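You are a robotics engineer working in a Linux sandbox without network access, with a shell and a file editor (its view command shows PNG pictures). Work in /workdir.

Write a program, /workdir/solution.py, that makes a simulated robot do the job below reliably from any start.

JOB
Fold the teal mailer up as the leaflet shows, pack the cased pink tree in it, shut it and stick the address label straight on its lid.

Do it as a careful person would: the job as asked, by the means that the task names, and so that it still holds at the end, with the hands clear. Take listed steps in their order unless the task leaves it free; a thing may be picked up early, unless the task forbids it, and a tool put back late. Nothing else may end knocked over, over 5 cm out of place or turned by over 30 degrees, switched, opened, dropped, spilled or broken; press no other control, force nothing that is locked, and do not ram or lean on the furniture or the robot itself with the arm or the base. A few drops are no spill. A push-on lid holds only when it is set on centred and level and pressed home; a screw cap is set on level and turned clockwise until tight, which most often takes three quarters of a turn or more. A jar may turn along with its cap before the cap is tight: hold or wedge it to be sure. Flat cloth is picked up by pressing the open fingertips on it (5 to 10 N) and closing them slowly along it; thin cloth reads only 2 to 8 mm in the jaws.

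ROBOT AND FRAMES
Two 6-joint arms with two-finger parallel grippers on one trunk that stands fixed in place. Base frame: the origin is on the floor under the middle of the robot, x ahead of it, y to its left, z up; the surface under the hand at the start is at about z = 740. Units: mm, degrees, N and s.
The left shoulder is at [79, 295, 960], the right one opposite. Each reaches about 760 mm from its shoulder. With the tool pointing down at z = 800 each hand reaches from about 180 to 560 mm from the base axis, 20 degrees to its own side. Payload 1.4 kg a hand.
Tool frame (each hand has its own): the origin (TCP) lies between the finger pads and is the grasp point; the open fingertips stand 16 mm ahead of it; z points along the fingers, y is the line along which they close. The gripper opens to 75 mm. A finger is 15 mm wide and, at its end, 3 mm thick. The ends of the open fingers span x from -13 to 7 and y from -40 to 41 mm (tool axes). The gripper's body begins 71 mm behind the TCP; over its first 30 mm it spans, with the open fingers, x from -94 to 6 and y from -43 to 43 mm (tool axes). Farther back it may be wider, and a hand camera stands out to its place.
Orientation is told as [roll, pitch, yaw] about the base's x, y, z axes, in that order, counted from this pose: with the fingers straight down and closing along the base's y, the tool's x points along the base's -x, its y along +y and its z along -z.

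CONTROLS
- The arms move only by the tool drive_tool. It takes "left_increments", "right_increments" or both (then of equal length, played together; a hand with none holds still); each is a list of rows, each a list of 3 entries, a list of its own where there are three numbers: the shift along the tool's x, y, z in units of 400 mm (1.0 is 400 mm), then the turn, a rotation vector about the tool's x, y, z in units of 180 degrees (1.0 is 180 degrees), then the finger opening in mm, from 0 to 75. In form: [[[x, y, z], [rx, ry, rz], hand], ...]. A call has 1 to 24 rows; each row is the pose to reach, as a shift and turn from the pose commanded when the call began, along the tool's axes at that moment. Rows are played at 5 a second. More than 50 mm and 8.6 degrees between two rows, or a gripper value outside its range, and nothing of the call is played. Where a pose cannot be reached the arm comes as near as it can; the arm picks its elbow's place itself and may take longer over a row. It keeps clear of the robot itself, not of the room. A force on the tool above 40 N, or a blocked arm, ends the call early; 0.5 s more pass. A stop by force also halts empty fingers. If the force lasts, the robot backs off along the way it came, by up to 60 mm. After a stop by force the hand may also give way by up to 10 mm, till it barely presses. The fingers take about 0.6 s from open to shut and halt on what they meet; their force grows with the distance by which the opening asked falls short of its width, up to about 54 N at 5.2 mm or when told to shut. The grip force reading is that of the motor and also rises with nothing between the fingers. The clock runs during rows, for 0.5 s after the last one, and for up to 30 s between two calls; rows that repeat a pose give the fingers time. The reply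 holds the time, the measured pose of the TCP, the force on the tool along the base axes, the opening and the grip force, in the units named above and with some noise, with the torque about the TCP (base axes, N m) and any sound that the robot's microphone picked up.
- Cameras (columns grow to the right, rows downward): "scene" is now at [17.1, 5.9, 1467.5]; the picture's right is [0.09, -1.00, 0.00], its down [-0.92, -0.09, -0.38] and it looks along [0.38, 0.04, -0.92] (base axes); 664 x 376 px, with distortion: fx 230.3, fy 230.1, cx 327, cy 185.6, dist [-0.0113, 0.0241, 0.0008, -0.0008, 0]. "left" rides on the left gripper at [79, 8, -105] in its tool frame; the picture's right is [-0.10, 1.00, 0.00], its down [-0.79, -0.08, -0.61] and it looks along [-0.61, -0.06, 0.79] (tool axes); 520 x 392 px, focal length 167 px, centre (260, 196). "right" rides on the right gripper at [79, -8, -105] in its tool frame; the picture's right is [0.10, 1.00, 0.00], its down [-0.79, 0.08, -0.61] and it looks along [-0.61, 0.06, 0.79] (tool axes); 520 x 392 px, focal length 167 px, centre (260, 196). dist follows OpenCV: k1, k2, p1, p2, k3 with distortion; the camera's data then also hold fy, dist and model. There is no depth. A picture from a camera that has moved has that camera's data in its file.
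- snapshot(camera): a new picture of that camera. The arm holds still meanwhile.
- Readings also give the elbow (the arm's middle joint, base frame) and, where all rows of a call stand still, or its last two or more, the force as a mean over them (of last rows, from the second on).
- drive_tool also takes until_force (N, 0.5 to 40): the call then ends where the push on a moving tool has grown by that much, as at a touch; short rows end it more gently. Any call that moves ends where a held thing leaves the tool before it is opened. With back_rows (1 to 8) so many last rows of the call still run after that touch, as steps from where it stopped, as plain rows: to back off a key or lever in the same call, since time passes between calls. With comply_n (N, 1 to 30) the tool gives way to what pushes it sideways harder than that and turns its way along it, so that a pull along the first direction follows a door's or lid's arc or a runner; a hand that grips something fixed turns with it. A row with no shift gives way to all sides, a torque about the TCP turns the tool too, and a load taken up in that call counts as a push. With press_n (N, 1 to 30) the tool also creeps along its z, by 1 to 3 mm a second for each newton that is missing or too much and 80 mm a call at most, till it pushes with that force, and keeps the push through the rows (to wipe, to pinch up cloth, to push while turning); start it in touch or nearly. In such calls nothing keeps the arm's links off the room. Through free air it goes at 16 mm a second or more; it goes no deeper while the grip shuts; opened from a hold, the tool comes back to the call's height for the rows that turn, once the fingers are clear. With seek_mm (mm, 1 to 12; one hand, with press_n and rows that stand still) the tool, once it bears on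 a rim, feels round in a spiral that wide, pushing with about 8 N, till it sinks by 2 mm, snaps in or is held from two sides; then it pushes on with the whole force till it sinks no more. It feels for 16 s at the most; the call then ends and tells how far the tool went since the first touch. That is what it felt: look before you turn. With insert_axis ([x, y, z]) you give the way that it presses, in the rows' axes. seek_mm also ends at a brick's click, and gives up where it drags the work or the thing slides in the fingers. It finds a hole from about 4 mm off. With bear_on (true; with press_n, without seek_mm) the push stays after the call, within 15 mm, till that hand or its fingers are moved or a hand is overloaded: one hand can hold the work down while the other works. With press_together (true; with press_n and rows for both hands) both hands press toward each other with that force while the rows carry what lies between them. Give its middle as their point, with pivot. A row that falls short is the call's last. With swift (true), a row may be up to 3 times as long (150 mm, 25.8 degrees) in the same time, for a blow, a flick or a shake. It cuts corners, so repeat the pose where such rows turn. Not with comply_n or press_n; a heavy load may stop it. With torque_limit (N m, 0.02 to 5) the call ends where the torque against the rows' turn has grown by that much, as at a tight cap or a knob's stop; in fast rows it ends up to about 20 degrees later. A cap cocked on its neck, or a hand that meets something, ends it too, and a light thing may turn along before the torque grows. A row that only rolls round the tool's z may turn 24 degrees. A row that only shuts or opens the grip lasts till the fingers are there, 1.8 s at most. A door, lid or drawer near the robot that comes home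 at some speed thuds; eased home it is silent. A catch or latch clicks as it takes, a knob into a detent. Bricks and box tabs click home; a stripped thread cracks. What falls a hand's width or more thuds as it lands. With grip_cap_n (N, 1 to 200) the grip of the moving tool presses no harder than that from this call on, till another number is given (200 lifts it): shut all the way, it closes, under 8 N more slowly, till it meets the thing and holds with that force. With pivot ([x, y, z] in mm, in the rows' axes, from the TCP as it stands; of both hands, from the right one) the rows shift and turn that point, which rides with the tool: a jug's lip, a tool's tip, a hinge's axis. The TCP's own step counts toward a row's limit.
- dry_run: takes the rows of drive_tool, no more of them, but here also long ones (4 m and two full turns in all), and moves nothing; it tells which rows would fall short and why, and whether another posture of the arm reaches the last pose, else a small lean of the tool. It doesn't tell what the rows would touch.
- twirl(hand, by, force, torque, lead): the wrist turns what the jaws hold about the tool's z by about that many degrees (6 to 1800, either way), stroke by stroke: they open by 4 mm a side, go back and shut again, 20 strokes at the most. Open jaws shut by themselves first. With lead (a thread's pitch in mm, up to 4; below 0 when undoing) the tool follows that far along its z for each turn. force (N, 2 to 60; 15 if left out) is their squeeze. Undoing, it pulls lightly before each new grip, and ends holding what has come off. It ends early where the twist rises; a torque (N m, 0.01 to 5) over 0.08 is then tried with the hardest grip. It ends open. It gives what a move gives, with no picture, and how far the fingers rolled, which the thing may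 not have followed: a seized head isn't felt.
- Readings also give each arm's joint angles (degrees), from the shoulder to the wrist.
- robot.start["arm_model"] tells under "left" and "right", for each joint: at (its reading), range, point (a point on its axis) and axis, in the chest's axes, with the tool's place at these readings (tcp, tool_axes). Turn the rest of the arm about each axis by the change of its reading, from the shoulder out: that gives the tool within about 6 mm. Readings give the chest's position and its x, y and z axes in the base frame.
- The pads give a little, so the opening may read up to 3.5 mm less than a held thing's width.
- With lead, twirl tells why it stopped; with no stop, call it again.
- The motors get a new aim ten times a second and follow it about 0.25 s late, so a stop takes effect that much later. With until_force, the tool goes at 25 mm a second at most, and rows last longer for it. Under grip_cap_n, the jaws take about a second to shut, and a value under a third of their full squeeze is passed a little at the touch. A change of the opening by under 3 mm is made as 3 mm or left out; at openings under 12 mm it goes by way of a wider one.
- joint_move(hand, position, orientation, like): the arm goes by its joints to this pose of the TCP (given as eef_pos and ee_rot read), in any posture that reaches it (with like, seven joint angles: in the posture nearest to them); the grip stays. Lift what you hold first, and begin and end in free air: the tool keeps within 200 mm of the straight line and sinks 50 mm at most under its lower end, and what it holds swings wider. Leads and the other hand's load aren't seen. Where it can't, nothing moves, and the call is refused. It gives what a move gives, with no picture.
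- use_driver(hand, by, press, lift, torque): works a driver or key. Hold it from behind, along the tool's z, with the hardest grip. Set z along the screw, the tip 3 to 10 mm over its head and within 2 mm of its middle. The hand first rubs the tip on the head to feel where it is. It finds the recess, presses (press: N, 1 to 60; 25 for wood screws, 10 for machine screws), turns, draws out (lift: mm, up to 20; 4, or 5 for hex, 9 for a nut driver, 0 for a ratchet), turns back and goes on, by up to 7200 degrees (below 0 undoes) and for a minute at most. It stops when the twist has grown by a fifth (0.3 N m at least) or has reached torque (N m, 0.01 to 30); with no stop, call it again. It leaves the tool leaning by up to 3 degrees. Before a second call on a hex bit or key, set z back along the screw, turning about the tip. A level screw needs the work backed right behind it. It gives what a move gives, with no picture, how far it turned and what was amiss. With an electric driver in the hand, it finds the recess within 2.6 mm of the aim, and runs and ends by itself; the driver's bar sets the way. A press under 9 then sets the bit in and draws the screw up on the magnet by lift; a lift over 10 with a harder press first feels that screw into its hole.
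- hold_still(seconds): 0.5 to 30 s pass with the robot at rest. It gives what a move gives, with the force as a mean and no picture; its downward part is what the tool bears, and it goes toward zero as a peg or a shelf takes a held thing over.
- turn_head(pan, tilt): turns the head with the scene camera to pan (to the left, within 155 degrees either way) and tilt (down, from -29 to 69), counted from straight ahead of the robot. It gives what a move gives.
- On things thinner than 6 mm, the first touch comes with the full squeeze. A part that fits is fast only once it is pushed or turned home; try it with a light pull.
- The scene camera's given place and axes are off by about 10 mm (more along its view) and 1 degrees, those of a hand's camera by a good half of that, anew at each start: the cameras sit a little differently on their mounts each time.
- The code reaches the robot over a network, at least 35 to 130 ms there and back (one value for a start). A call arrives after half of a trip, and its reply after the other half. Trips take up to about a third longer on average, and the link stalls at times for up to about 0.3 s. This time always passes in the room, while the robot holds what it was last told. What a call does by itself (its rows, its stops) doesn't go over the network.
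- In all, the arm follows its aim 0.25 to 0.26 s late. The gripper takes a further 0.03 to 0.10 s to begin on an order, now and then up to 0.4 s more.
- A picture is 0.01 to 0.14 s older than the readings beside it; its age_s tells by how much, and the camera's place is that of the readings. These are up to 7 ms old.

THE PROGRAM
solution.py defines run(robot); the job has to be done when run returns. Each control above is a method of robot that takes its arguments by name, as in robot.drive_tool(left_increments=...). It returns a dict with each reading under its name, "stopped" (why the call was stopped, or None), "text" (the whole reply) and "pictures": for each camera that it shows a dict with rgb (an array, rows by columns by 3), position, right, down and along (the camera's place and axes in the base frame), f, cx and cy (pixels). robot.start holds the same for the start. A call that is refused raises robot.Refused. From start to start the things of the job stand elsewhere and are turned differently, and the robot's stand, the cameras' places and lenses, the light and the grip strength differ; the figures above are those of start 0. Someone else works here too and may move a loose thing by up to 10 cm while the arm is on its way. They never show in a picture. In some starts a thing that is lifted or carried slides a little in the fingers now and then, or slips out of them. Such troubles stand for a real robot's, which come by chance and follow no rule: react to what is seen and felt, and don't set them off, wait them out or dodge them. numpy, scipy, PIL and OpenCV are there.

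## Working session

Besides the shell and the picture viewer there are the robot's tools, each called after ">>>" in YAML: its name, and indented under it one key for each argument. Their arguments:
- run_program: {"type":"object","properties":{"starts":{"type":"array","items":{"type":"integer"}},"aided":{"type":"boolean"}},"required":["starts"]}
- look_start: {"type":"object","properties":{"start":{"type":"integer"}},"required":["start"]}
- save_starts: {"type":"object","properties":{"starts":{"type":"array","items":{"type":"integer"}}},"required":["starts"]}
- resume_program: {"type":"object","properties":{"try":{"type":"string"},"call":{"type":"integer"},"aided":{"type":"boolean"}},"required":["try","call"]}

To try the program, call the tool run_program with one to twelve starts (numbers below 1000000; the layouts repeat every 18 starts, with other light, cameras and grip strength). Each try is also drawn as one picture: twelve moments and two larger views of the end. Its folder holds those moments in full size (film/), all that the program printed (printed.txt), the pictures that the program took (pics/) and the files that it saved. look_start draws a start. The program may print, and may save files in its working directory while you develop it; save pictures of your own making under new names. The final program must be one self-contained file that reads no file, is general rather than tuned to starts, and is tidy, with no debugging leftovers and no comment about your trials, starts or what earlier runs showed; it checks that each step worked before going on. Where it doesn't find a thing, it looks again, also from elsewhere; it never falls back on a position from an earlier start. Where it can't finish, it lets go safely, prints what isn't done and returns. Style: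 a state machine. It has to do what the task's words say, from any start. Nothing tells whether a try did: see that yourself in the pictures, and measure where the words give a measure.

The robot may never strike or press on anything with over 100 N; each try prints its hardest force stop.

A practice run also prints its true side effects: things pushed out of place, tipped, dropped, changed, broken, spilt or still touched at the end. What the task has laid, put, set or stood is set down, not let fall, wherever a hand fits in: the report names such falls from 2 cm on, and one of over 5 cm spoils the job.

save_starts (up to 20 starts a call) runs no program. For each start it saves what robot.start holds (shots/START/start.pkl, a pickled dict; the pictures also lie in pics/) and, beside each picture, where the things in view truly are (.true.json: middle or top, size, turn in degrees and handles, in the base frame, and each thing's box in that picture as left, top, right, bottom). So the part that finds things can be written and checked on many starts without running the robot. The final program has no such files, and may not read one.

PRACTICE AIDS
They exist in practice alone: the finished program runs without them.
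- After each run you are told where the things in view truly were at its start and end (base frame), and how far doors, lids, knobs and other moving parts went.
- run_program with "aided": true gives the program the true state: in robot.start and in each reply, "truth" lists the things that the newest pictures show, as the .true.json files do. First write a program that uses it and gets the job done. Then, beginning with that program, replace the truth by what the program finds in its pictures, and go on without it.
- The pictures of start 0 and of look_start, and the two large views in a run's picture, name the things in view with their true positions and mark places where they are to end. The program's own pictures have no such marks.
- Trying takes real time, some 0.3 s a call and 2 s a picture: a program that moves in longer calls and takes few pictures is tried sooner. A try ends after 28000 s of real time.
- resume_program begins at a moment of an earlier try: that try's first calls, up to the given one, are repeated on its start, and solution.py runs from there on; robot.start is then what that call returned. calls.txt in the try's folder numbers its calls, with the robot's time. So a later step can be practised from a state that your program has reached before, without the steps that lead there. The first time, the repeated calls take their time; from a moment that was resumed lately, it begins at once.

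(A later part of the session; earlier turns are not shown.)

```bash
cd /workdir && cat src/c_sight.py src/dd_room.py
```

```text
from scipy.optimize import least_squares
from b_mailer import *

# ---------------------------------------------------------------------------
# Pictures
# ---------------------------------------------------------------------------


class View:
    """A picture with its lens, the pose given for its camera, and its colours balanced."""

    def __init__(self, picture):
        self.given = shift(picture['position'])
        self.given[:3, :3] = np.c_[picture['right'], picture['down'], picture['along']]
        self.focal = np.array([picture['f'], picture.get('fy', picture['f'])])
        self.centre = np.array([picture['cx'], picture['cy']])
        self.lens = picture.get('dist', (0, 0, 0, 0, 0))
        rgb = np.asarray(picture['rgb'], np.float32)
        self.size = np.array(rgb.shape[1::-1])
        top, spread = rgb.max(2), np.ptp(rgb, axis=2)
        grey = rgb[(spread < 0.3 * top) & (top > 70) & (top < 240)]
        if len(grey) > 2000:
            rgb = rgb / np.median(grey / grey.mean(1, keepdims=True), 0)
        self.rgb, self.light = rgb, rgb.mean(2)
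        self.teal = rgb[..., 1:].mean(2) - rgb[..., 0]

    def project(self, camera, points):
        p = apply(inv(camera), points)
        x, y = np.moveaxis(p[..., :2] / np.maximum(p[..., 2:], 1e-3), -1, 0)
        k1, k2, p1, p2, k3 = self.lens
        r = np.minimum(x * x + y * y, 4)
        k = 1 + k1 * r + k2 * r * r + k3 * r ** 3
        return self.centre + self.focal * vec(x * k + 2 * p1 * x * y + p2 * (r + 2 * x * x),
                                              y * k + 2 * p2 * x * y + p1 * (r + 2 * y * y))

    def shows(self, pixels, border=3):
        return ((pixels > border) & (pixels < self.size - 1 - border)).all(-1)

    def across(self, camera, points, tangents, outward):
        """Pixels of points on a rim, and the rim's outward normals in the picture."""
        u = self.project(camera, points)
        t = unit(self.project(camera, points + 0.1 * tangents) - u)
        n = vec(t[:, 1], -t[:, 0])
        scale = 10 * ((self.project(camera, points + 0.1 * outward) - u) * n).sum(1)
        return u, n * np.sign(scale)[:, None], np.maximum(abs(scale), 1e-3)


def sample(image, pixels):
    pixels = np.clip(pixels, -1e4, 1e4).astype(np.float32)
    return cv2.remap(image, pixels[..., 0], pixels[..., 1], cv2.INTER_LINEAR, borderMode=cv2.BORDER_REPLICATE)


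def profiles(image, pixels, normals, offsets):
    """The image along each normal, smoothed along the rim."""
    line = pixels[:, None] + normals[:, None] * offsets[:, None]
    side = vec(-normals[:, 1], normals[:, 0])[:, None]
    return sum(sample(image, line + k * side) for k in (-1, 0, 1)) / 3


def fall(profile):
    """How much a profile of half-pixel steps drops at each of them."""
    drop = np.zeros_like(profile)
    drop[:, 2:-2] = (profile[:, :-4] + profile[:, 1:-3] - profile[:, 3:-1] - profile[:, 4:]) / 2
    return drop


def peak(values, best, offsets):
    rows, best = np.arange(len(best)), best.clip(1, len(offsets) - 2)
    a, b, c = (values[rows, best + k] for k in (-1, 0, 1))
    return offsets[best] + np.clip(0.25 * (a - c) / np.minimum(a - 2 * b + c, -1e-6), -0.5, 0.5)


# ---------------------------------------------------------------------------
# Where a hand's camera sits, from the outline of its fingers
# ---------------------------------------------------------------------------

FINGER_BACK = np.array([(-53, 23), (-44, 19.5), (-32, 14.7), (-20, 9.7), (-10, 6), (-2, 4.8), (5, 3.6),
                        (12, 2.4), (16, 1.7)]).T
FINGER_SLOPE = np.array([(-32, -43.6), (-20, -35.5), (-10, -29.5), (0, -23), (8, -17.1), (14, -10.6)]).T


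def finger_outline(gap):
    """Points on the fingers' outline as the camera sees it, with tangents and outward directions."""
    rows, half = [], 0.52 * gap
    for s in (1, -1):
        for z in np.arange(14, -50, -2.0):
            below, here, above = np.interp([z - 0.5, z, z + 0.5], *FINGER_BACK)
            rows.append([(6 + (16 - z) / 64, s * (half + here), z), (0, s * (below - above), -1), (0, s, 0)])
        rows += 6 * [[(6, s * (half + 0.85), 16), (0, 1, 0), (0, 0, 1)]]
        if gap > 60:
            rows += [[(np.interp(z, *FINGER_SLOPE), s * half, z), (-1, 0, -1), (-1, 0, 0)]
                     for z in np.arange(10, -30, -2.0)]
            rows += [[(x, s * (half + 23), -62), (1, 0, 0), (0, 0, -1)] for x in np.arange(4, -15, -2.0)]
    return np.array(rows, float).transpose(1, 0, 2)


def fit_mount(nominal, shots):
    """The camera's true pose on the tool, and the share of the outline that agrees with it."""
    def attempt(d):
        for reach in (12, 8, 5, 3, 2, 2):
            offsets, found = np.arange(-reach - 2, reach + 2.1, 0.5), []
            for view, gap in shots:
                points, tangents, outward = finger_outline(gap)
                u, n, _ = view.across(nominal @ nudge(d), points, tangents, outward)
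                rise = -fall(profiles(view.light, u, n, offsets))
                edge = u + n * peak(rise, rise.argmax(1), offsets)[:, None]
                found.append((view, points, edge, n, rise.max(1) > 20))

            def misses(d):
                return np.concatenate([np.where(seen, ((view.project(nominal @ nudge(d), p) - edge) * n).sum(1), 9)
                                       for view, p, edge, n, seen in found])

            d = least_squares(lambda d: np.r_[misses(d), d[3:] / 0.4], d, loss='cauchy',
                              f_scale=max(0.3, reach / 8), max_nfev=12).x
        return np.mean(abs(misses(d)) < 0.7), nominal @ nudge(d)

    share, mount = max((attempt(np.array([0, 0, z, 0, 0, 0.0])) for z in (-12, 0, 12)), key=lambda a: a[0])
    return mount, share


# ---------------------------------------------------------------------------
# Fitting the mailer's rims to a picture
# ---------------------------------------------------------------------------

def ray_entry(planes, eye, rays):
    """Where rays enter a convex body, in ray lengths (inf for a miss), and by which plane."""
    slope = rays @ planes[:, :3].T
    t = -(planes[:, 3] + planes[:, :3] @ eye) / np.where(slope == 0, 1e-12, slope)
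    inward, leave = np.where(slope < 0, t, -np.inf), np.where(slope >= 0, t, np.inf).min(1)
    enter = inward.max(1)
    return np.where((enter < leave) & (leave > 0), enter, np.inf), inward.argmax(1)


def first_card(frames, eye, points):
    """Along rays through points: distance (1 at the point), the panel met, and if by a face."""
    depth, which, face = np.full(len(points), np.inf), np.full(len(points), -1), np.zeros(len(points), bool)
    for i, (panel, M) in enumerate(zip(PANELS, frames)):
        t, plane = ray_entry(panel.planes, apply(inv(M), eye), (points - eye) @ M[:3, :3])
        nearer = t < depth
        depth[nearer], which[nearer], face[nearer] = t[nearer], i, plane[nearer] < 2
    return depth, which, face


def behind_balls(eye, points, centres, radii):
    rays, offsets = unit(points - eye), centres - eye
    outside = norm(offsets) > radii + 8
    offsets, radii = offsets[outside], radii[outside]
    along = rays @ offsets.T
    return ((along > 0) & (along < norm(points - eye)[:, None] + radii)
            & (norm(offsets) ** 2 - along ** 2 < (radii + 2) ** 2)).any(1)


class Rims:
    """The rims of teal faces that a camera, posed in the mailer's frame, ought to show."""

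    def __init__(self, view, camera, folds, balls):
        self.view, self.camera, self.frames = view, camera, folded(folds)
        eye = camera[:3, 3]
        height = (apply(inv(self.frames), eye)[:, 2] - CARD / 2)[RIM_PANEL]
        M = self.frames[RIM_PANEL]
        points = apply(M, RIM + vec(0, 0, CARD * (height > 0)))
        outward = np.einsum('nij,nj->ni', M[:, :3, :3], RIM_NORMAL)
        u, n, scale = view.across(camera, points, np.cross(M[:, :3, 2], outward), outward)
        k = np.flatnonzero(view.shows(u) & (apply(inv(camera), points)[:, 2] > 20) & (scale > 0.16)
                           & (abs(height) > 0.12 * norm(points - eye)))
        k = k[~behind_balls(eye, points[k], *balls)]
        step = outward[k] / scale[k, None]
        _, inner, inner_face = first_card(self.frames, eye, points[k] - 2.2 * step)
        depth, _, outer_face = first_card(self.frames, eye, points[k] + 1.1 * step)
        k = k[(inner == RIM_PANEL[k]) & inner_face & (~outer_face | RIM_IN_SLOT[k] & (scale[k] > 0.5))
              & (depth > np.where(RIM_ON_CREASE[k], 9, 0.97))]
        self.points, self.pixels, self.normals, self.panel = points[k], u[k], n[k], RIM_PANEL[k]

    def jacobian(self, about):
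        """Pixels that each sample moves outward as the camera is nudged and the creases turn."""
        slope = vec(*[100 * ((self.view.project(self.camera, self.points + 0.01 * e) - self.pixels)
                             * self.normals).sum(1) for e in np.eye(3)])
        J = np.c_[-slope, -np.radians(np.cross(self.points - about, slope)), np.zeros((len(slope), len(PANELS)))]
        for i, (panel, M) in enumerate(zip(PANELS, self.frames)):
            moment = np.cross(self.points - apply(M, panel.pivot), slope)
            J[:, 6 + i] = np.radians(moment @ (M[:3, :3] @ panel.axis)) * RIDES_ON[self.panel, i]
        return J

    def search(self, reach):
        """Offsets to the nearest clear step from teal to something else, and where there is one."""
        offsets = np.arange(-np.ceil(reach.max()) - 4, np.ceil(reach.max()) + 4.1, 0.5)
        teal, light = (profiles(image, self.pixels, self.normals, offsets)
                       for image in (self.view.teal, self.view.light))
        drop, inside = fall(teal), np.roll(teal, 4, 1)
        outside = np.minimum(np.roll(teal, -2, 1), np.roll(teal, -4, 1))
        step = ((drop >= np.roll(drop, 1, 1)) & (drop > np.roll(drop, -1, 1)) & (drop > 0.15 * inside)
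                & (inside > np.maximum(0.4 * np.roll(light, 4, 1), 8)) & (outside < 0.62 * inside)
                & (abs(offsets) <= reach[:, None]))
        score = step * np.minimum(2 * drop / np.maximum(inside, 1), 1) * np.exp(-1.4 * (offsets / reach[:, None]) ** 2)
        return peak(drop, score.argmax(1), offsets), score.max(1) > 0


class Fit:
    """The change of the camera's pose and of the crease angles that best explains a picture."""

    def __init__(self, view, camera, folds, prior, about, hiders, rounds=9):
        self.change, self.spread, self.share = np.zeros(len(prior)), prior, 0.0
        self.rims, self.agrees = None, np.zeros(0, bool)
        change, doubt, known = np.zeros(len(prior)), prior, inv(prior)
        for _ in range(rounds):
            moved = nudge(change, about)
            rims = Rims(view, moved @ camera, folds + change[6:], hiders(moved))
            if len(rims.panel) < 10:
                return
            J = rims.jacobian(about + change[:3])
            reach = np.clip(2.5 * np.sqrt(np.einsum('ni,ij,nj->n', J, doubt, J)), 2, 45)
            offset, found = rims.search(reach)
            step = np.zeros(len(prior))
            for narrow in (0.6, 0.36, 0.24, 0.15, 0.12, 0.12):
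                width = np.maximum(reach * narrow, 0.6)
                weight = found / (1 + ((offset - J @ step) / width) ** 2) ** 2 / (4 * width ** 2)
                information = (J.T * weight) @ J + known
                step = np.linalg.solve(information, (J.T * weight) @ offset - known @ change)
            change = change + step
            doubt = 3 * inv(information) + 0.3 * doubt
        self.change, self.spread, self.rims = change, inv(information), rims
        self.agrees = found & (abs(offset - J @ step) < 1.2)
        self.share = self.agrees.mean()

    def support(self, name):
        """How many rim samples of a panel agree with the picture, and how many ought to."""
        own = self.rims.panel == INDEX[name] if self.rims else np.zeros(0, bool)
        return int(self.agrees[own].sum()), int(own.sum())


def top_view(view, camera, image, cells, height=TABLE):
    """An image laid flat on a level plane, and where the picture covers it."""
    pixels = view.project(camera, vec(cells[..., 0], cells[..., 1], height))
    return sample(image, pixels), view.shows(pixels, 1)


def find_blank(view, camera, hidden):
    """Pose of the flat blank: its outline is tried at every place and turn on a top view."""
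    cell = 5.0
    cells = vec(*np.meshgrid(np.arange(-150, 1000, cell), np.arange(-650, 650, cell), indexing='ij'))
    share, covered = top_view(view, camera, view.teal / np.maximum(view.light, 20), cells)
    unseen = ~covered | hidden(vec(cells[..., 0], cells[..., 1], TABLE).reshape(-1, 3)).reshape(covered.shape)
    evidence = np.where(unseen, 0, np.where(share > 0.4, 1, -1)).astype(np.float32)
    best = (-np.inf, None)
    for yaw in range(-180, 180, 2):
        stencil = np.zeros((131, 131), np.uint8)
        for panel in PANELS:
            corners = carry(spin(0, 0, yaw), panel.corners)[:, 1::-1] / cell + 65
            cv2.fillConvexPoly(stencil, np.rint(16 * corners).astype(np.int32), 1, shift=4)
        stencil = 2.0 * stencil - cv2.dilate(stencil, np.ones((7, 7), np.uint8))
        score = cv2.matchTemplate(evidence, stencil.astype(np.float32), cv2.TM_CCORR) / abs(stencil).sum()
        i, j = np.unravel_index(score.argmax(), score.shape)
        best = max(best, (score[i, j], on_table(*cells[i + 65, j + 65], yaw)), key=lambda b: b[0])
    return best
from functools import cached_property
from scipy import ndimage
from d_belief import *

# ---------------------------------------------------------------------------
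# The other things on the table
# ---------------------------------------------------------------------------

CASE = np.array([100.0, 52.0, 41.0])
LABEL, LABEL_HEIGHT = np.array([86.0, 56.0]), 75.0


def grid(*axes):
    return vec(*[g.ravel() for g in np.meshgrid(*axes, indexing='ij')])


def outline(half_x, half_y, z, count=8):
    t = np.linspace(-0.9, 0.9, count)
    return np.vstack([grid(t * half_x, (-half_y, half_y), [z]), grid((-half_x, half_x), t * half_y, [z])])


class Tints:
    """Maps of how much each pixel of a picture has of a quality."""

    def __init__(self, view):
        self.view = view
        self.red, self.green, self.blue = np.moveaxis(view.rgb / np.maximum(view.light, 25)[..., None], 2, 0)

    @cached_property
    def pink(self):
        return np.clip(np.minimum(4 * (self.red - self.green), 8 * (self.blue - self.green) + 0.8), 0, 1)

    @cached_property
    def brown(self):
        return np.clip(np.minimum(3 * (self.red - self.blue) - 0.3, 8 * (self.green - self.blue)), 0, 1)

    @cached_property
    def teal(self):
        return np.clip(4 * (np.minimum(self.green, self.blue) - self.red) - 0.4, 0, 1)

    @cached_property
    def gaudy(self):
        """Coloured, but neither teal nor green."""
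        return np.clip(5 * (np.maximum(self.red, self.blue - 0.2) - np.minimum(self.green, self.blue)) - 0.8, 0, 1)

    @cached_property
    def bright(self):
        """The logarithm of the brightness; teal does not count as dark."""
        return np.log(self.view.light + 1.5 * np.maximum(self.view.teal - 8, 0) + 10)

    @cached_property
    def line(self):
        """Darker than both its sides."""
        around = cv2.morphologyEx(self.view.light, cv2.MORPH_CLOSE, np.ones((7, 7), np.uint8))
        return np.clip(2 * (1 - self.view.light / np.maximum(around, 20)), 0, 1)


class Pattern:
    """How a thing looks: parts of (tint, weight, points in its frame), and the score that makes it sure."""

    def __init__(self, enough, *parts):
        self.enough, self.parts = enough, parts

    def score(self, tints, camera, poses):
        total = 0
        for tint, weight, points in self.parts:
            pixels = tints.view.project(camera, carry(poses, points))
            values = ndimage.map_coordinates(getattr(tints, tint), pixels.T[::-1], order=1, mode='nearest')
            total = total + weight * values.mean(0) - (~tints.view.shows(pixels, 0)).mean(-1) * 0.3
        return total

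    def find(self, tints, camera, spots, step=(8, 8, 10)):
        """The best pose on the table near any of the spots (x, y, yaw), or None."""
        if not len(spots):
            return None
        scores = np.concatenate([self.score(tints, camera, on_table(*part.T))
                                 for part in np.array_split(spots, 1 + len(spots) // 5000)])
        best = spots[np.argsort(scores)[-12:]]
        around = grid(*3 * [(0, -1, 1)]) * step
        for scale in np.repeat((0.5, 0.25, 0.12, 0.05), 3):
            tries = best[:, None] + scale * around
            scores = self.score(tints, camera, on_table(*tries.reshape(-1, 3).T)).reshape(len(best), -1)
            best = tries[np.arange(len(best)), scores.argmax(1)]
        self.last = scores.max()
        return on_table(*best[scores.max(1).argmax()]) if scores.max() > self.enough else None


def label_edges(reach):
    return [('bright', 0.5, outline(*(LABEL / 2 - reach), LABEL_HEIGHT)),
            ('bright', -0.5, outline(*(LABEL / 2 + reach), LABEL_HEIGHT))]


TREE = Pattern(1.0, ('pink', 0.8, grid((14, 24, 34), (-10, 0, 10), [24])),
               ('brown', 0.8, grid((-37, -31), (-10, 0, 10), [22])), ('line', 1.2, outline(48.5, 24.5, 3, 12)),
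               ('gaudy', -1.5, outline(62, 40, 20)), ('gaudy', -0.7, grid((-15, -5), (-14, 14), [22])))
FEEDER = Pattern(0.6, *label_edges(4), ('bright', 0.5, grid((-30, 0, 30), (-15, 15), [LABEL_HEIGHT])),
                 ('bright', -0.25, grid((58, 88), (-45, 0, 45), [LABEL_HEIGHT])),
                 ('bright', -0.25, grid((0, 30), (-45, 45), [LABEL_HEIGHT])),
                 ('teal', -1, outline(55, 40, LABEL_HEIGHT)))
LABEL_ON_FEEDER = Pattern(0.4, *label_edges(1.2), *label_edges(3))
LEAFLET = Pattern(0.6, ('bright', 1, grid([5], np.linspace(-200, 200, 21), [3])),
                  ('bright', -1, grid([-6], np.linspace(-200, 200, 21), [0])),
                  ('teal', 0.4, grid((30, 40), (90, 105, 120), [45])),
                  ('teal', 0.4, grid((25, 45), (-65, -85, -140), [45])),
                  ('teal', -2, grid((-5, 5), np.linspace(-200, 200, 21), [3])),
                  ('teal', -1, grid((30, 40), (-190, -20, 20, 190), [45])))


def block(pose, low, high):
    """The planes that bound a box."""
    return np.c_[np.vstack([np.eye(3), -np.eye(3)]), np.r_[-np.array(high), low]] @ inv(pose)


def find_tree(view, camera):
    tints, cells = Tints(view), grid(np.arange(150, 800, 7.0), np.arange(-450, 560, 7.0), [TABLE + 24])
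    pixels = view.project(camera, cells)
    seen = view.shows(pixels) & (apply(inv(camera), cells)[:, 2] > 20)
    crowns = cells[seen & (sample(cv2.blur(tints.pink, (5, 5)), pixels[None])[0] > 0.3), None]
    yaws = np.arange(0, 360, 10)
    return TREE.find(tints, camera, vec(crowns[..., 0] - 24 * cosd(yaws), crowns[..., 1] - 24 * sind(yaws),
                                        yaws).reshape(-1, 3))


class Room:
    """What stands on the table, from a picture of the scene. Things that were not found are None."""

    CELL = 4.0

    def __init__(self, view, camera):
        tints = Tints(view)
        self.tree = find_tree(view, camera)
        self.feeder = FEEDER.find(tints, camera, grid(np.arange(220, 760, 10.0), np.arange(-520, 520, 10.0),
                                                      np.arange(-60, 61, 15)))
        self.leaflet = LEAFLET.find(tints, camera, grid(np.arange(520, 860, 6.0), np.arange(-240, 241, 20.0),
                                                        np.arange(-30, 31, 2)), (6, 20, 2))
        xs, ys = np.arange(0, 900, self.CELL), np.arange(-800, 800, self.CELL)
        cells = grid(xs, ys, [TABLE]).reshape(len(xs), len(ys), 3)
        brown, teal, gaudy = (top_view(view, camera, image, cells)[0] for image in (tints.brown, tints.teal, tints.gaudy))
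        middle = (abs(cells[..., 1]) < 300) & (teal < 0.3)
        floor = ((brown > 0.3) & middle).sum(1) > 0.6 * middle.sum(1)
        self.edge = max([185.0, *xs[floor & (xs < 450)]])
        clutter = (gaudy > 0.3) & (cells[..., 0] > self.edge + 8) & (cells[..., 0] < 760)
        if self.tree is not None:
            clutter &= (abs(apply(inv(self.tree), cells)[..., :2]) > CASE[:2] / 2 + 22).any(-1)
        low = ndimage.binary_opening(ndimage.binary_closing(clutter, np.ones((2, 2))), np.ones((5, 5)))
        tall = ndimage.binary_opening(clutter & (brown > 0.3), np.ones((16, 12)))
        self.clutter = [(self.CELL * ndimage.distance_transform_edt(~mask) - 4, TABLE + height)
                        for mask, height in ((low, 68), (tall, 220)) if mask.any()]

    def obstacles(self, points, tree=True):
        """Distance of points from the things on the table."""
        bodies = []
        if self.feeder is not None:
            bodies += [block(self.feeder, (-22, -60, 0), (102, 60, 77)), block(self.feeder, (-45, -30, 68), (0, 30, 77))]
        if self.leaflet is not None:
            bodies.append(block(self.leaflet @ spin(0, 33, 0), (-3, -230, -99), (300, 230, 420)))
        if tree and self.tree is not None:
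            bodies.append(block(self.tree, (-52, -28, 0), (52, 28, 42)))
        result = np.full(points.shape[:-1], 999.0)
        for planes in bodies:
            result = np.minimum(result, (points @ planes[:, :3].T + planes[:, 3]).max(-1))
        for field, top in self.clutter:
            i, j = np.moveaxis(np.clip(np.rint((points[..., :2] + (0, 800)) / self.CELL).astype(int), 0,
                                       np.array(field.shape) - 1), -1, 0)
            result = np.minimum(result, np.hypot(np.maximum(field[i, j], 0), np.maximum(points[..., 2] - top, 0)))
        return result
```

```bash
cd /workdir && cat src/i_case.py src/k_label.py && cat dev/h.py dev/ex.py dev/x6.py dev/m.sh
```

```text
from h_hands import *

# ---------------------------------------------------------------------------
# Moving the tree's case
# ---------------------------------------------------------------------------

CASE_BALLS = np.c_[grid((-35, -12, 12, 35), (-10, 10), (18, 24)), np.full(16, 18)]
WORK_CENTRE = np.array([380, 50])


class CaseHandler(Hands):
    def see_tree(self, name):
        view = self.snapshot(name)
        return find_tree(view, self.camera(name, view))

    def case_plan(self, target):
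        """The best way to bring the case to a pose, or None."""
        tree, box = self.room.tree, self.belief.box
        path, self.room.tree = case_path(self.belief.folds, inv(box) @ tree, inv(box) @ target), None
        plans = [Plan(self, hand, 'left', path, box, self.balls(OTHER[hand])) for hand in SIDE]
        self.room.tree = tree
        return min((plan for plan in plans if plan.slack > -2), key=lambda plan: plan.cost, default=None)

    def lay_bys(self):
        """Free places for the case, those farthest from the work first."""
        places = on_table(*grid(np.arange(self.room.edge + 45, 680, 15), np.arange(100, 520, 15), np.arange(0, 180, 15)).T)
        rim = carry(places, np.vstack([outline(54, 30, 20, 5), outline(22, 48, 20, 3)]))
        card = card_distance(self.belief.box @ folded(self.belief.folds), rim).min(0)
        free = np.minimum(self.room.obstacles(rim, tree=False), card - 10).min(1)
        away = norm(rim[..., :2] - WORK_CENTRE).min(1)
        order = np.argsort(-np.minimum(away, 380) - np.minimum(free, 40))
        order = order[(free[order] > 12) & (rim[order, :, 0].min(1) > self.room.edge + 12)]
        holds = places[order, None] @ posed((0, 0, 25), *choices((0, 180), (-30, 0, 30)), at=PAD)
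        order = order[joint_margin(self.belief.joints('left', holds)).max(1) > 8]
        return places[order]

    def move_case(self, target):
        """Pick the case up where it is seen to lie, and set it down at a pose."""
        for _ in range(5):
            plan = self.case_plan(target)
            if plan is None:
                raise Trouble('no hand can move the case')
            hand, arm, believed = plan.hand, self.arms[plan.hand], self.room.tree
            self.travel(hand, plan.poses[0], 75)
            self.settle(hand)
            seen = self.see_tree(hand)
            if seen is None:
                raise Trouble('the case is not where it was')
            self.room.tree = seen
            if norm(spot(inv(believed) @ seen)) < 8:
                break
        poses = plan.poses
        grasp = self.room.tree @ inv(believed) @ poses[1]
        self.go(hand, [grasp @ shift(0, 0, -45), grasp], pace=12, rest=1)
        self.grip(hand, 0, rest=6, grip_cap_n=18)
        if not 45 < arm.opening < 60:
            raise Trouble('the fingers have missed the case')
        self.room.tree, inside = None, inv(poses[2]) @ target
        arm.held = np.c_[carry(inside, CASE_BALLS[:, :3]), CASE_BALLS[:, 3]]
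        self.go(hand, shift(0, 0, 20) @ grasp, pace=10)
        self.travel(hand, shift(0, 0, 20) @ poses[2])
        self.settle(hand, shift(0, 0, 8) @ poses[2])
        self.go(hand, poses[2], force=pressing(2), pace=5, rest=1)
        self.go(hand, self.tool(hand))
        self.grip(hand, 63, rest=3, grip_cap_n=200)
        arm.held, self.room.tree = arm.held[:0], target
        self.go(hand, poses[3])
from j_mover import *

# ---------------------------------------------------------------------------
# The address label
# ---------------------------------------------------------------------------

STUCK = shift(2, -15, WALL)   # the label on the lid, where the leaflet draws it
NIP = -27.0                   # the fingertips hold the label up to here, from its middle
FREE = LABEL[0] / 2 - NIP
DROOP = 5


def label_path(folds, origin=None):
    """The fingers nip the end that overhangs the feeder, one above and one below. On the lid the free end
    touches first; the hand swings down round it, and then draws its lower finger out."""
    flip, pitch, slant, slope = choices((1, -1), (-30, -15, 0, 15, 30), (25, 33, 41, 50, 58), (28, 36, 45))

    def nip(x, z, tilt, above=0):
        return posed(vec(x, 0, z), 90 * flip, pitch, -flip * (90 - tilt)) @ shift(0, flip * above, 0)

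    def swing(angle, height=0):
        return STUCK @ nip(NIP + FREE * (1 - cosd(angle)), FREE * sind(angle) + height, slope)

    taking = [] if origin is None else [(origin @ nip(NIP - 40, 6, slant), 26, folds), (origin @ nip(NIP, 0, slant), 26, folds),
                                        (origin @ nip(NIP - 25, 75, slant), 0, folds)]
    steep = slope + DROOP
    return Path(taking + [(pose, 0, folds) for pose in (swing(steep, 45), swing(steep, 5), swing(steep),
                                                        swing(steep * 2 / 3), swing(steep / 3), swing(4))]
                + [(STUCK @ nip(NIP - back, z, slope, 6), 12, folds) for back, z in ((0, 5), (28, 4), (45, 25))],
                ('lid', 'front', 'tuck'), bias=slant / 15 + slope / 15 + abs(pitch) / 30)


def dab_path(folds):
    """Two fingertips press the label down, bit by bit from its far end."""
    yaw, pitch = choices((0, 180), np.arange(-45, 46, 9))
    return Path([(STUCK @ posed((x, 0, z), yaw, pitch), 28, folds) for x in np.linspace(35, -35, 6) for z in (12, 0)],
                ['lid'], bias=abs(pitch) / 15, press=7)


class Labeller(Mover):
    def label_plan(self):
        feeder, box = self.room.feeder, self.belief.box
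        path, self.room.feeder = label_path(self.belief.folds, inv(box) @ feeder @ shift(0, 0, LABEL_HEIGHT)), None
        plans = [Plan(self, hand, 'left', path, box, self.balls(OTHER[hand])) for hand in SIDE]
        self.room.feeder = feeder
        return min((plan for plan in plans if plan.slack > -2), key=lambda plan: plan.cost, default=None)

    def see_label(self, hand):
        """Look at the feeder from above."""
        views = self.room.feeder @ posed((-10, 0, 135), *choices(range(-90, 91, 15), (-20, 0, 20)))
        self.travel(hand, views[joint_margin(self.belief.joints(hand, views)).argmax()], 75)
        view = self.snapshot(hand)
        near = spot(self.room.feeder) + grid(*2 * [np.arange(-40, 41, 8)], np.arange(-20, 21, 10))
        tints, camera = Tints(view), self.camera(hand, view)
        found = FEEDER.find(tints, camera, near)
        return None if found is None else LABEL_ON_FEEDER.find(tints, camera, spot(found)[None], (4, 4, 4))

    def take_label(self, plan):
        hand = plan.hand
        self.travel(hand, plan.poses[0], plan.path.gaps[0])
        self.settle(hand)
        self.follow(plan, 1, 2, pace=6, rest=1)
        self.grip(hand, 0, rest=4, grip_cap_n=20)
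        self.follow(plan, 2, 3, sliding=True, pace=5)

    def lay_label(self, plan):
        hand, other = plan.hand, OTHER[plan.hand]
        self.travel(hand, plan.poses[3])
        self.look(hand)
        self.settle(hand, plan.poses[4])
        self.follow(plan, 5, 9, pace=4, rest=1)
        self.lag(hand, pressing(1))
        path = hold_path(self.belief.folds, apply(STUCK, grid((10, 22), [0], [0])), ['lid'], press=6)
        pin = Plan(self, other, 'left', path, self.belief.box, tuple(np.concatenate(part) for part in zip(*plan.balls()[8:])))
        if pin.slack > -2:
            self.hold(pin)
        self.lag(hand, pressing(1))
        self.follow(plan, 9, 10, sliding=True, rest=2, grip_cap_n=200)
        self.lag(hand, pressing(1))
        for i in (10, 11):
            self.follow(plan, i, i + 1, sliding=True, pace=4, rest=1)
            self.lag(hand, pressing(1))
        self.park(hand)
        if pin.slack > -2:
            self.leave(pin)
        self.park(other)

    def dab(self, plan):
        self.approach(plan)
        for up, down in zip(plan.poses[::2], plan.poses[1::2]):
            self.go(plan.hand, [up, down, down], force=np.outer((0, 0, 1), pressing(plan.path.press)), pace=8, rest=2)
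            self.go(plan.hand, [down, up], pace=8)
"development harness: logging, checkpoints, truth"
import sys,pickle,os,time,glob,copy; sys.path[:0]=['/workdir/src','/workdir/dev']
from e_body import *
import e_body
np.set_printoptions(precision=1,suppress=True,linewidth=220)
class Logged:
    def __init__(s,robot,n=0): s.r=robot; s.n=n; s.start=robot.start; s.Refused=robot.Refused; s.truth={}; s.last=robot.start; s.note(robot.start); s.t0=time.time(); s.fresh=[]
    def note(s,r):
        s.fresh=[t['name'] for t in r.get('truth',[])]
        for t in r.get('truth',[]): s.truth[t['name']]=t
    def __getattr__(s,k):
        f=getattr(s.r,k)
        def g(**a):
            s.n+=1; r=f(**a); s.note(r)
            if 'time_s' in r: s.last=r
            for l in r['text'].split('\n'):
                if any(w in l for w in('reach','sound','heard','click','thud')): print('  !!',s.n,l[:200])
            if r.get('stopped'): print('  STOP',s.n,r['stopped'])
            return r
        return g
def short(n): return n.replace('teal mailer ','').replace('left ','L').replace('right ','R').replace(' wall','').replace('wall ','').replace(' flap','').replace('lid wing','wing').replace('front ear','fear').replace('back ear','bear')
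def tr(b,tag=''):
    R=b.robot; T=R.truth; B=b.belief
    est={short(p.name):a for p,a in zip(PANELS,B.folds)}
    tru={short(n):(t['now'],n in R.fresh) for n,t in T.items() if 'now' in t}
    if ONLY: print(R.n,tag,'|',*[f"{n} {tru[n][0]:.0f}" for n in ONLY if n in tru],*([] if not (m:=T.get('teal mailer')) else [f"box {m['centre'][0]:.0f} {m['centre'][1]:.0f} {wrap(m['yaw']+90):.0f} t{m['tilt']}"])); return
    s=' '.join(f"{n} {tru[n][0]:.0f}/{a:.0f}" if tru.get(n,(0,0))[1] else f"{n} ?/{a:.0f}" for n,a in est.items() if max(abs(tru[n][0]) if tru.get(n,(0,0))[1] else 0,abs(a))>2.5)
    m=T.get('teal mailer') if 'teal mailer' in R.fresh else None
    print(R.n,tag,'|',s,'|',(f"box {m['centre']} {wrap(m['yaw']+90):.0f} tilt {m['tilt']}" if m else ''),'est',spot(B.box))
def tip(b,h,tag='',at=TIP):
    M=inv(b.belief.box)@b.tool(h); A=inv(b.belief.box)@b.aim(h); r=b.robot.last
    print(b.robot.n,tag,h[0],'tip',apply(M,at),'err',apply(M,at)-apply(A,at),'F',np.array(r.get(h+'_mean force',r[h+'_ft_force'])),'gap',r[h+'_finger_gap'],r[h+'_grasp_force'])
def draw(view,fit,z=1):
    im=cv2.resize(view.rgb[...,::-1].clip(0,255).astype(np.uint8),None,fx=z,fy=z,interpolation=cv2.INTER_CUBIC)
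    if fit.rims:
        for u,g in zip(fit.rims.pixels,fit.agrees): cv2.circle(im,tuple(int(v) for v in (u+.5)*z),1 if z>1 else 0,(0,255,255) if g else (0,0,255),-1)
    return im
_look=Body.look
def look(s,name,view=None,guesses=()):
    R=s.robot
    if not isinstance(R,Logged): return _look(s,name,view,guesses)
    view=view or s.snapshot(name)
    if getattr(R.r,'mock',0) is True: return NoFit()
    s.robot=None; pickle.dump((s,name,view,R.truth,R.fresh),open(f'fit{R.n:03d}.pkl','wb')); s.robot=R
    f=_look(s,name,view,guesses)
    cv2.imwrite(f'fit{R.n:03d}_{name}.jpg',draw(view,f,2))
    if VERB[0] or f.share<.6: print('   fit',R.n,name,f'{f.share:.2f}',f.agrees.sum())
    if VERB[0]: tr(s)
    return f
VERB=[1]
Body.look=look
def mark(b,tag=''):
    if getattr(b.robot.r,'mock',0) is True: return
    R=b.robot; b.robot=None; pickle.dump(b,open(f'ck{R.n}.pkl','wb')); b.robot=R; print('## mark',R.n,tag,f"t={R.last.get('time_s',0):.0f} real={time.time()-R.t0:.0f}")
def load(robot,run,n):
    f=glob.glob(f'/workdir/runs/{run}*/ck{n}.pkl')+glob.glob(f'/workdir/runs/{run}*/fit{n:03d}.pkl'); b=pickle.load(open(f[0],'rb'))
    if isinstance(b,tuple): b=b[0]
    b.robot=Logged(robot,n); return b
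Arm.contact=TIP
class Refused(Exception): pass
class Mock:
    "perfectly tracking robot without pictures"
    Refused=Refused; mock=True; case=False
    def __init__(s): s.start=pickle.load(open('/workdir/shots/8/start.pkl','rb')); s.t=0; s.rows=[]; s.b=None; s.cmd={h:Arm(h,s.start).command for h in SIDE}; s.gap={h:75 for h in SIDE}
    def reply(s):
        r={'time_s':s.t,'stopped':None,'text':''}
        for h in SIDE:
            M=s.cmd[h]
            if s.b and norm(s.b.arms[h].force)>0: M=forward(h,s.b.arms[h].goal)
            r.update({h+'_eef_pos':M[:3,3],h+'_ee_rot':Rotation.from_matrix((M@DOWN)[:3,:3]).as_euler('xyz',degrees=True),h+'_finger_gap':max(s.gap[h],50 if s.case else 2.2),h+'_ft_force':[0,0,0],h+'_grasp_force':0})
        return r
    def hold_still(s,seconds): s.t+=seconds; return s.reply()
    def turn_head(s,**k): return s.reply()
    def snapshot(s,camera):
        p=dict(s.start['pictures'][camera])
        if camera in SIDE:
            C=s.cmd[camera]@Arm(camera,s.start).given_mount; p.update(position=C[:3,3],right=C[:3,0],down=C[:3,1],along=C[:3,2])
        return {'pictures':{camera:p},'text':''}
    def drive_tool(s,**k):
        if 'grip_cap_n' in k: s.case=k['grip_cap_n'] in (18,14)
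        for h in SIDE:
            R=k.get(h+'_increments')
            if not R: continue
            assert len(R)<=24
            M=np.array([s.cmd[h]@shift(np.array(r[0])*400)@spin(np.array(r[1])*180) for r in R]); q=inverse(h,M)
            c,rad=arm_balls(h,q,np.array([r[2] for r in R])); d=((c@PLATE[:,:3].T+PLATE[:,3]).max(-1)-rad).min()
            if s.b:
                cl=s.b.clearance(h,s.b.arms[h].goal,R[-1][2])
                if cl[1:3].min()<-2 or cl[4]<-8: print('  MOCK clear',h,cl)
            if joint_margin(q).min()<1.5 or d<3: print('  MOCK limit',h,joint_margin(q).min().round(1),'plate',d.round(1),q[joint_margin(q).argmin()])
            s.cmd[h]=M[-1]; s.gap[h]=R[-1][2]
        s.t+=.2*len(R or k.get('left_increments'))+.5; return s.reply()
class NoFit:
    share=1.;good=True;agrees=np.ones(99,bool);rims=None;change=np.zeros(23);gain=np.zeros((59,23));prior=spread=np.eye(23)
    def support(s,n): return 50,50
_load=load
def load(robot,run,n):
    b=_load(robot,run,n)
    if getattr(robot,'mock',0) is True: robot.b=b; robot.cmd={h:b.arms[h].command for h in SIDE}
    return b
def sol(mod): open('/workdir/solution.py','w').write(f"import sys; sys.path.insert(0,'/workdir/dev')\nfrom {mod} import run\n")
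def upgrade(b,cls): b.__class__=cls; return b
def snap(b,tag=''): b.snapshot('scene'); tr(b,tag)
ONLY=[]
from h import *
from g_paths import *
BN=['fing']*FINGERS+['body']*16+['motor']+['wrist']*3+['brack']*4+['cam']+['upper']*5+['fore']*5+['link']*3
def why(b,hand,p,box,others,ways=None,side=None):
    side=side or hand; passing=[f[SAME_SIDE[side]] for f in p.passing]
    q=b.belief.joints(hand,box@MIRROR[side]@p.poses@MIRROR[side])
    for w in ([None] if p.free else range(q.shape[1]) if ways is None else ways):
        out=[]
        for i in range(len(q)):
            qq=q[i,ways[i] if p.free else w]; m=np.minimum(qq-Q_MIN,Q_MAX-qq); m[2]=min(m[2],(qq[2]-FOREARM_RISE-12)/2)
            c,r=b.belief.balls(hand,qq,p.gaps[i]); card=card_distance(box@folded(p.folds[i][SAME_SIDE[side]]),c); card[SAME_SIDE[side][[INDEX[n] for n in p.touching]],:FINGERS]=99
            for st in passing: card=np.minimum(card,card_distance(box@folded(st),c))
            sp=np.stack([card.min(0),*b.distances(c,others)])-r-ROOM_NEEDED; k,j=np.unravel_index(sp.argmin(),sp.shape)
            if m.min()<4: out.append(f'{i}:J{m.argmin()+1}={qq[m.argmin()]:.0f}')
            elif sp.min()<0: out.append(f"{i}:{BN[j]}-{[short(PANELS[card[:,j].argmin()].name),'room','table','plate','other'][k]}{sp.min():.0f}")
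        print('  way',w,*out)
def ypr(M):
    R=(M@DOWN)[...,:3,:3]; return Rotation.from_matrix(R).as_euler('ZXY',degrees=True)[...,[0,2,1]]
def wrench(b,h,point):
    "force and moment that the tool exerts at a point, from the joints' deflection"
    a=b.arms[h]; L=levers(h,a.q,apply(forward(h,a.q),point)); L2=[levers(h,a.q,apply(forward(h,a.q),point)+1000*e)-L for e in np.eye(3)]
    ax=np.stack([L2[1][:,2],L2[2][:,0],L2[0][:,1]],1)
    return np.linalg.solve(np.c_[L,ax],a.load)
def st(b,h,tag='',at=None):
    at=b.arms[h].contact if at is None else at; I=inv(b.belief.box); M=I@b.tool(h); A=I@b.aim(h); w=wrench(b,h,at); R=I[:3,:3]
    print(b.robot.n,tag,h[0],apply(M,at),'err',apply(M,at)-apply(A,at),rotvec(M@inv(A)),'F',R@w[:3],'M',(R@w[3:]*100).round(),'gap',b.arms[h].opening,b.robot.last[h+'_grasp_force'])
def plan(b,h,p,box=None,others=None,side=None):
    box=b.belief.box if box is None else box; others=others or b.balls(OTHER[h])
    pl=Plan(b,h,side or h,p,box,others); print('plan',h,side or '',f'slack {pl.slack:.1f} cost {pl.cost:.1f}',ypr(pl.local[[1,-1]]).round().tolist() if pl.cost<1e6 else '')
    if pl.slack<0 and np.ndim(box)==2: why(b,h,p,box,others,(pl.ways if p.free else pl.ways[:1]) if pl.cost<1e6 else [0],side)
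    return pl
from j_mover import *
def drag(b,W):
    S=spot(b.belief.box); t=np.linspace(0,1,2+int(norm((np.array(W)-S)*(1,1,2.2))/35))[:,None]; B=on_table(*(S+t*(np.array(W)-S)).T); BB=np.r_[B[:1],B]
    P=[]; o=NOBODY
    for h in SIDE:
        P.append(plan(b,h,hold_path(b.folds(h),[(0,115,CARD)],('left outer','left top'),7,35,len(B)),BB,o)); o=P[0].balls()
    b.drag(P,B[1:]); snap(b,'dragged')
    for h in SIDE: b.park(h)
    b.look('scene'); tr(b)
def holder(b,h,p,pts=((-20,115,CARD),(20,115,CARD),(0,135,CARD)),touch=('left outer','left top')):
    o=OTHER[h]; pl=plan(b,h,p,others=NOBODY)
    balls=tuple(np.concatenate(x) for x in zip(*pl.balls()[::2]))
    return pl,plan(b,o,hold_path(b.folds(o),pts,touch,passing=[f[SAME_SIDE['right']] for f in p.folds[1::2]]),others=balls)
_lag=Hands.lag
def lag(s,h,d):
    r=_lag(s,h,d)
    if VERB[0]>1 and not getattr(s.robot.r,'mock',0) is True: [s.snapshot(c) for c in CAMS]; s.robot.fresh=list(s.robot.truth) if len(CAMS)>1 else s.robot.fresh; tr(s,f'lag {r[0]:.1f} push {norm(s.arms[h].force):.1f} gap {s.arms[h].opening} tip {apply(inv(s.belief.box)@s.tool(h),TIP)}')
    return r
Hands.lag=lag
def after(b,h,slide=3,**folds):
    for n,(a,s) in folds.items(): b.belief.expect_fold(n.replace('_',' '),a,s)
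    b.belief.expect_box(None,slide,slide*.6)
    for k in h.split(): b.park(k)
    b.look('scene'); tr(b)
_play=Body.play
WATCH=[]
def play(s,tracks,*a,**k):
    r=_play(s,tracks,*a,**k)
    if WATCH and not getattr(s.robot.r,'mock',0) is True:
        for h in tracks: st(s,h)
        for c in WATCH:
            if c in ('scene',*SIDE): s.snapshot(c); tr(s) if c==WATCH[-1] and VERB[0]>1 else 0
    return r
Body.play=play

_pi=Path.__init__
def pi(s,stages,touching=(),*a,**k): _pi(s,stages,touching,*a,**k); s.touching=touching
Path.__init__=pi
Arm.held=np.zeros((0,4))
def old(robot,run,n,cls=None):
    b=upgrade(load(robot,run,n),cls or Mover)
    if getattr(b,'room',None) is None:
        _,name,v,_,_=pickle.load(open(sorted(glob.glob(f'/workdir/runs/{run}*/fit*_scene.jpg'))[-1].replace('_scene.jpg','.pkl'),'rb')); b.room=Room(v,b.camera(name,v))
    if mock(b): b.see_tree=lambda n:b.room.tree
    return b
def mock(b): return getattr(b.robot.r,'mock',0) is True
def steer(b,W,hands=SIDE):
    S=spot(b.belief.box); t=np.linspace(0,1,2+int(norm((np.array(W)-S)*(1,1,2.2))/35))[:,None]; B=on_table(*(S+t*(np.array(W)-S)).T)
    pl=min((plan(b,h,handle_path(b.folds(h),len(B)),np.r_[B[:1],B]) for h in hands),key=lambda p:p.cost)
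    b.steer(pl,B[1:]); after(b,pl.hand,1)
def where(b,steps,top=6,folds=None):
    "steps: list of (name, [(hand,side,path)...]); progressive filter"
    t=time.time(); free,cost,before=b.routes(); k=np.flatnonzero((free>8)&(cost<5e3)&(abs(SPOTS[:,2])<=50)); L=np.full(len(k),99.)
    for name,opts in steps:
        l=np.max([p.leeway(b,h,s,BOXES[k]) for h,s,p in opts],0); print(name,(l>0).sum(),'of',len(k),f'{time.time()-t:.0f}s',SPOTS[k[l>0]].min(0,initial=999),SPOTS[k[l>0]].max(0,initial=-999))
        if not (l>0).any(): break
        k,L=k[l>0],np.minimum(L,l)[l>0]
    o=np.argsort(cost[k]/40-np.minimum(L,10))[:top]; print(np.c_[SPOTS[k[o]],L[o],cost[k[o]]].round().tolist())
    return k[o],before
def opts(b,f,sides=SIDE,folds=None,hands=SIDE):
    F=b.belief.folds if folds is None else folds; out=[]
    for s in sides:
        p=f(F[SAME_SIDE[s]]); out+=[(h,s,p) for h in hands]
    return out
def best(b,O):
    P=[Plan(b,h,s,p,b.belief.box,NOBODY) for h,s,p in O]; pl=min(P,key=lambda p:p.cost+1e3*(p.slack<0)); print('BEST',pl.hand,pl.side,[round(p.slack) for p in P],f'{pl.cost:.1f}',ypr(pl.local[[1,-1]]).round().tolist()); return pl
def holder2(b,pl,pts=((-20,115,CARD),(20,115,CARD),(0,135,CARD),(0,60,CARD)),touch=('left outer','left top','bottom')):
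    o=OTHER[pl.hand]; p=pl.path; F=[f[SAME_SIDE[pl.side]][SAME_SIDE[o]] for f in p.folds[1::2]]
    balls=tuple(np.concatenate(x) for x in zip(*pl.balls()[::2]))
    return plan(b,o,hold_path(b.folds(o),pts,touch,passing=F),others=balls)
def holder2(b,pl):
    t=time.time(); ho=b.holder(pl); print('holder',ho.hand,f'{ho.slack:.1f} {ho.cost:.1f}',apply(ho.local[1],TIP),ypr(ho.local[1]).round(),f'{time.time()-t:.1f}s'); return ho
CAMS=['scene']
Body.clicks=0
def holder2(b,pl):
    ho=b.holder(pl,b.belief.box); print('holder',ho.hand,f'{ho.slack:.1f} {ho.cost:.1f}',apply(ho.local[1],TIP) if ho.cost<1e6 else ''); return ho
def both(b,O,box=None,firm=False):
    box=b.belief.box if box is None else box
    P=sorted((Plan(b,h,s,p,box,NOBODY) for h,s,p in O),key=lambda p:p.cost); print('slacks',[(p.hand[0],round(p.slack)) for p in P])
    for pl in P:
        if pl.slack<-2.5: continue
        ho=b.holder(pl,box,firm); print("  ho",round(ho.slack))
        if ho.slack>=-2: print(' use',pl.hand,pl.side,ypr(pl.local[[1,-1]]).round().tolist(),'hold',apply(ho.local[1],TIP),f'{ho.slack:.0f}'); return pl,ho
def tight(p,w):
    for i in range(len(p.poses)):
        c=hand_balls(p.poses[i,w],p.gaps[i]); card=np.min([card_distance(folded(s),c) for s in p.states(i)],0); card[[INDEX[n] for n in p.touching],:FINGERS]=99
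        sp=np.vstack([card,c[:,2]])-(RADII+ROOM_NEEDED)[:HAND_BALLS]; k,j=np.unravel_index(sp.argmin(),sp.shape)
        if sp.min()<1: print(f" {i}:{BN[j]}{j}-{short(PANELS[k].name) if k<len(PANELS) else 'table'}{sp.min():.0f}",end='')
    print()
def table(b,p,h='left',s='left',xs=(320,360,400,440,480),ys=(-100,-50,0,50,100),yaws=(-45,-30,-15,0,15,30,45,60,90)):
    for yaw in yaws: print(h,f'{yaw:4}',*[' '.join(f"{l:2.0f}" if l>-.5 else ' .' for l in p.leeway(b,h,s,on_table(x,np.array(ys),yaw)))+' |' for x in xs])
def O(b,make,holds=(),sides=SIDE,same=False,folds=None):
    def f():
        F=b.belief.folds if folds is None else folds
        return [Option(h,s,p,F,holds) for s in sides for p in [make(F[SAME_SIDE[s]])] for h in ([s] if same else SIDE)]
    return f
_bs=Mover.best_spot
def bs(s,*a):
    t=time.time(); g=_bs(s,*a); print('spot',SPOTS[g],f'{time.time()-t:.0f}s'); return g
Mover.best_spot=bs
_ar=Mover.arrange
def ar(s,*a):
    pl,ho=_ar(s,*a); print(' use',pl.hand,pl.side,f'{pl.slack:.0f}',ypr(pl.local[[1,-1]]).round().tolist(),*(('hold',apply(ho.local[1],TIP),ypr(ho.local[1]).round(),f'{ho.slack:.0f}') if ho else ()),'at',spot(s.belief.box)); return pl,ho
Mover.arrange=ar
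from ex import *
import json
def truth_of(robot):
    T={t['name']:t for t in robot.start['truth']}
    return T
def keep(b,name,tag):
    v=b.snapshot(name); R=b.robot; b.robot=None; pickle.dump((b,name,v,R.truth,R.fresh),open(f'{tag}.pkl','wb')); b.robot=R; return v
def run(robot):
    b=Hands(Logged(robot)); VERB[0]=0; T=b.robot.truth
    for h,s in SIDE.items():
        b.travel(h,posed((420,250*s,1020),pitch=-45)); shots=[]
        for g in (0,40,75):
            b.grip(h,g); shots.append((b.snapshot(h),b.arms[h].opening))
        b.arms[h].mount,sh=fit_mount(b.arms[h].given_mount,shots)
        if sh<.8: print('mount',sh)
        b.park(h)
    v=keep(b,'scene','scene0'); sc,W=find_blank(v,v.given,lambda p:p[:,0]<185); b.belief.expect_box(W); b.look('scene',v)
    c=apply(b.belief.box,(30,0,0))
    for h,s in SIDE.items():
        for x,y,z,yaw,pitch,roll in ((20,60,150,-20,-10,0),(-20,60,110,-80,-15,20),(0,30,100,-80,-15,-25),(20,40,90,30,-10,-20),(30,0,80,-20,-30,25),(-40,90,90,-120,0,0)):
            M=posed(c+(x,s*y,z),s*yaw,pitch,s*roll)
            q=b.belief.joints(h,M)
            if joint_margin(q)<5 or b.clearance(h,q,75).min()<10: continue
            b.travel(h,M); b.look(h)
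        b.park(h)
    keep(b,'scene','scene1'); mark(b)
    for h,n,dy in (('left','cased pink tree',0),('right','address label',90)):
        t=T[n]; P=np.array(t['centre'])
        for k,z in enumerate((150,75)):
            M=np.array([posed(P+(0,0,z),t['yaw']+dy+f,p,r) for f in (0,180) for p in (0,-15,15,-30,30,-45) for r in (0,-15,15,-30,30)])
            q=b.belief.joints(h,M); ok=(joint_margin(q)>5)&(b.clearance(h,q,75).min(-1)>8)
            if not ok.any(): print('none',n,z); continue
            b.travel(h,M[np.argmax(ok*(2-M[:,2,2]))]); keep(b,h,f'{h}{k}')
        b.park(h)
#!/bin/bash
# run a module on the mock robot and make it the program
mkdir -p /tmp/mock; cd /tmp/mock; python3 -c "
import sys; sys.path.insert(0,'/workdir/dev')
import h,$1
h.sol('$1'); $1.run(h.Mock()); print('mock ok')" 2>&1 | ${2:-grep -v -E "tip|est"} | tail -${3:-15}
```

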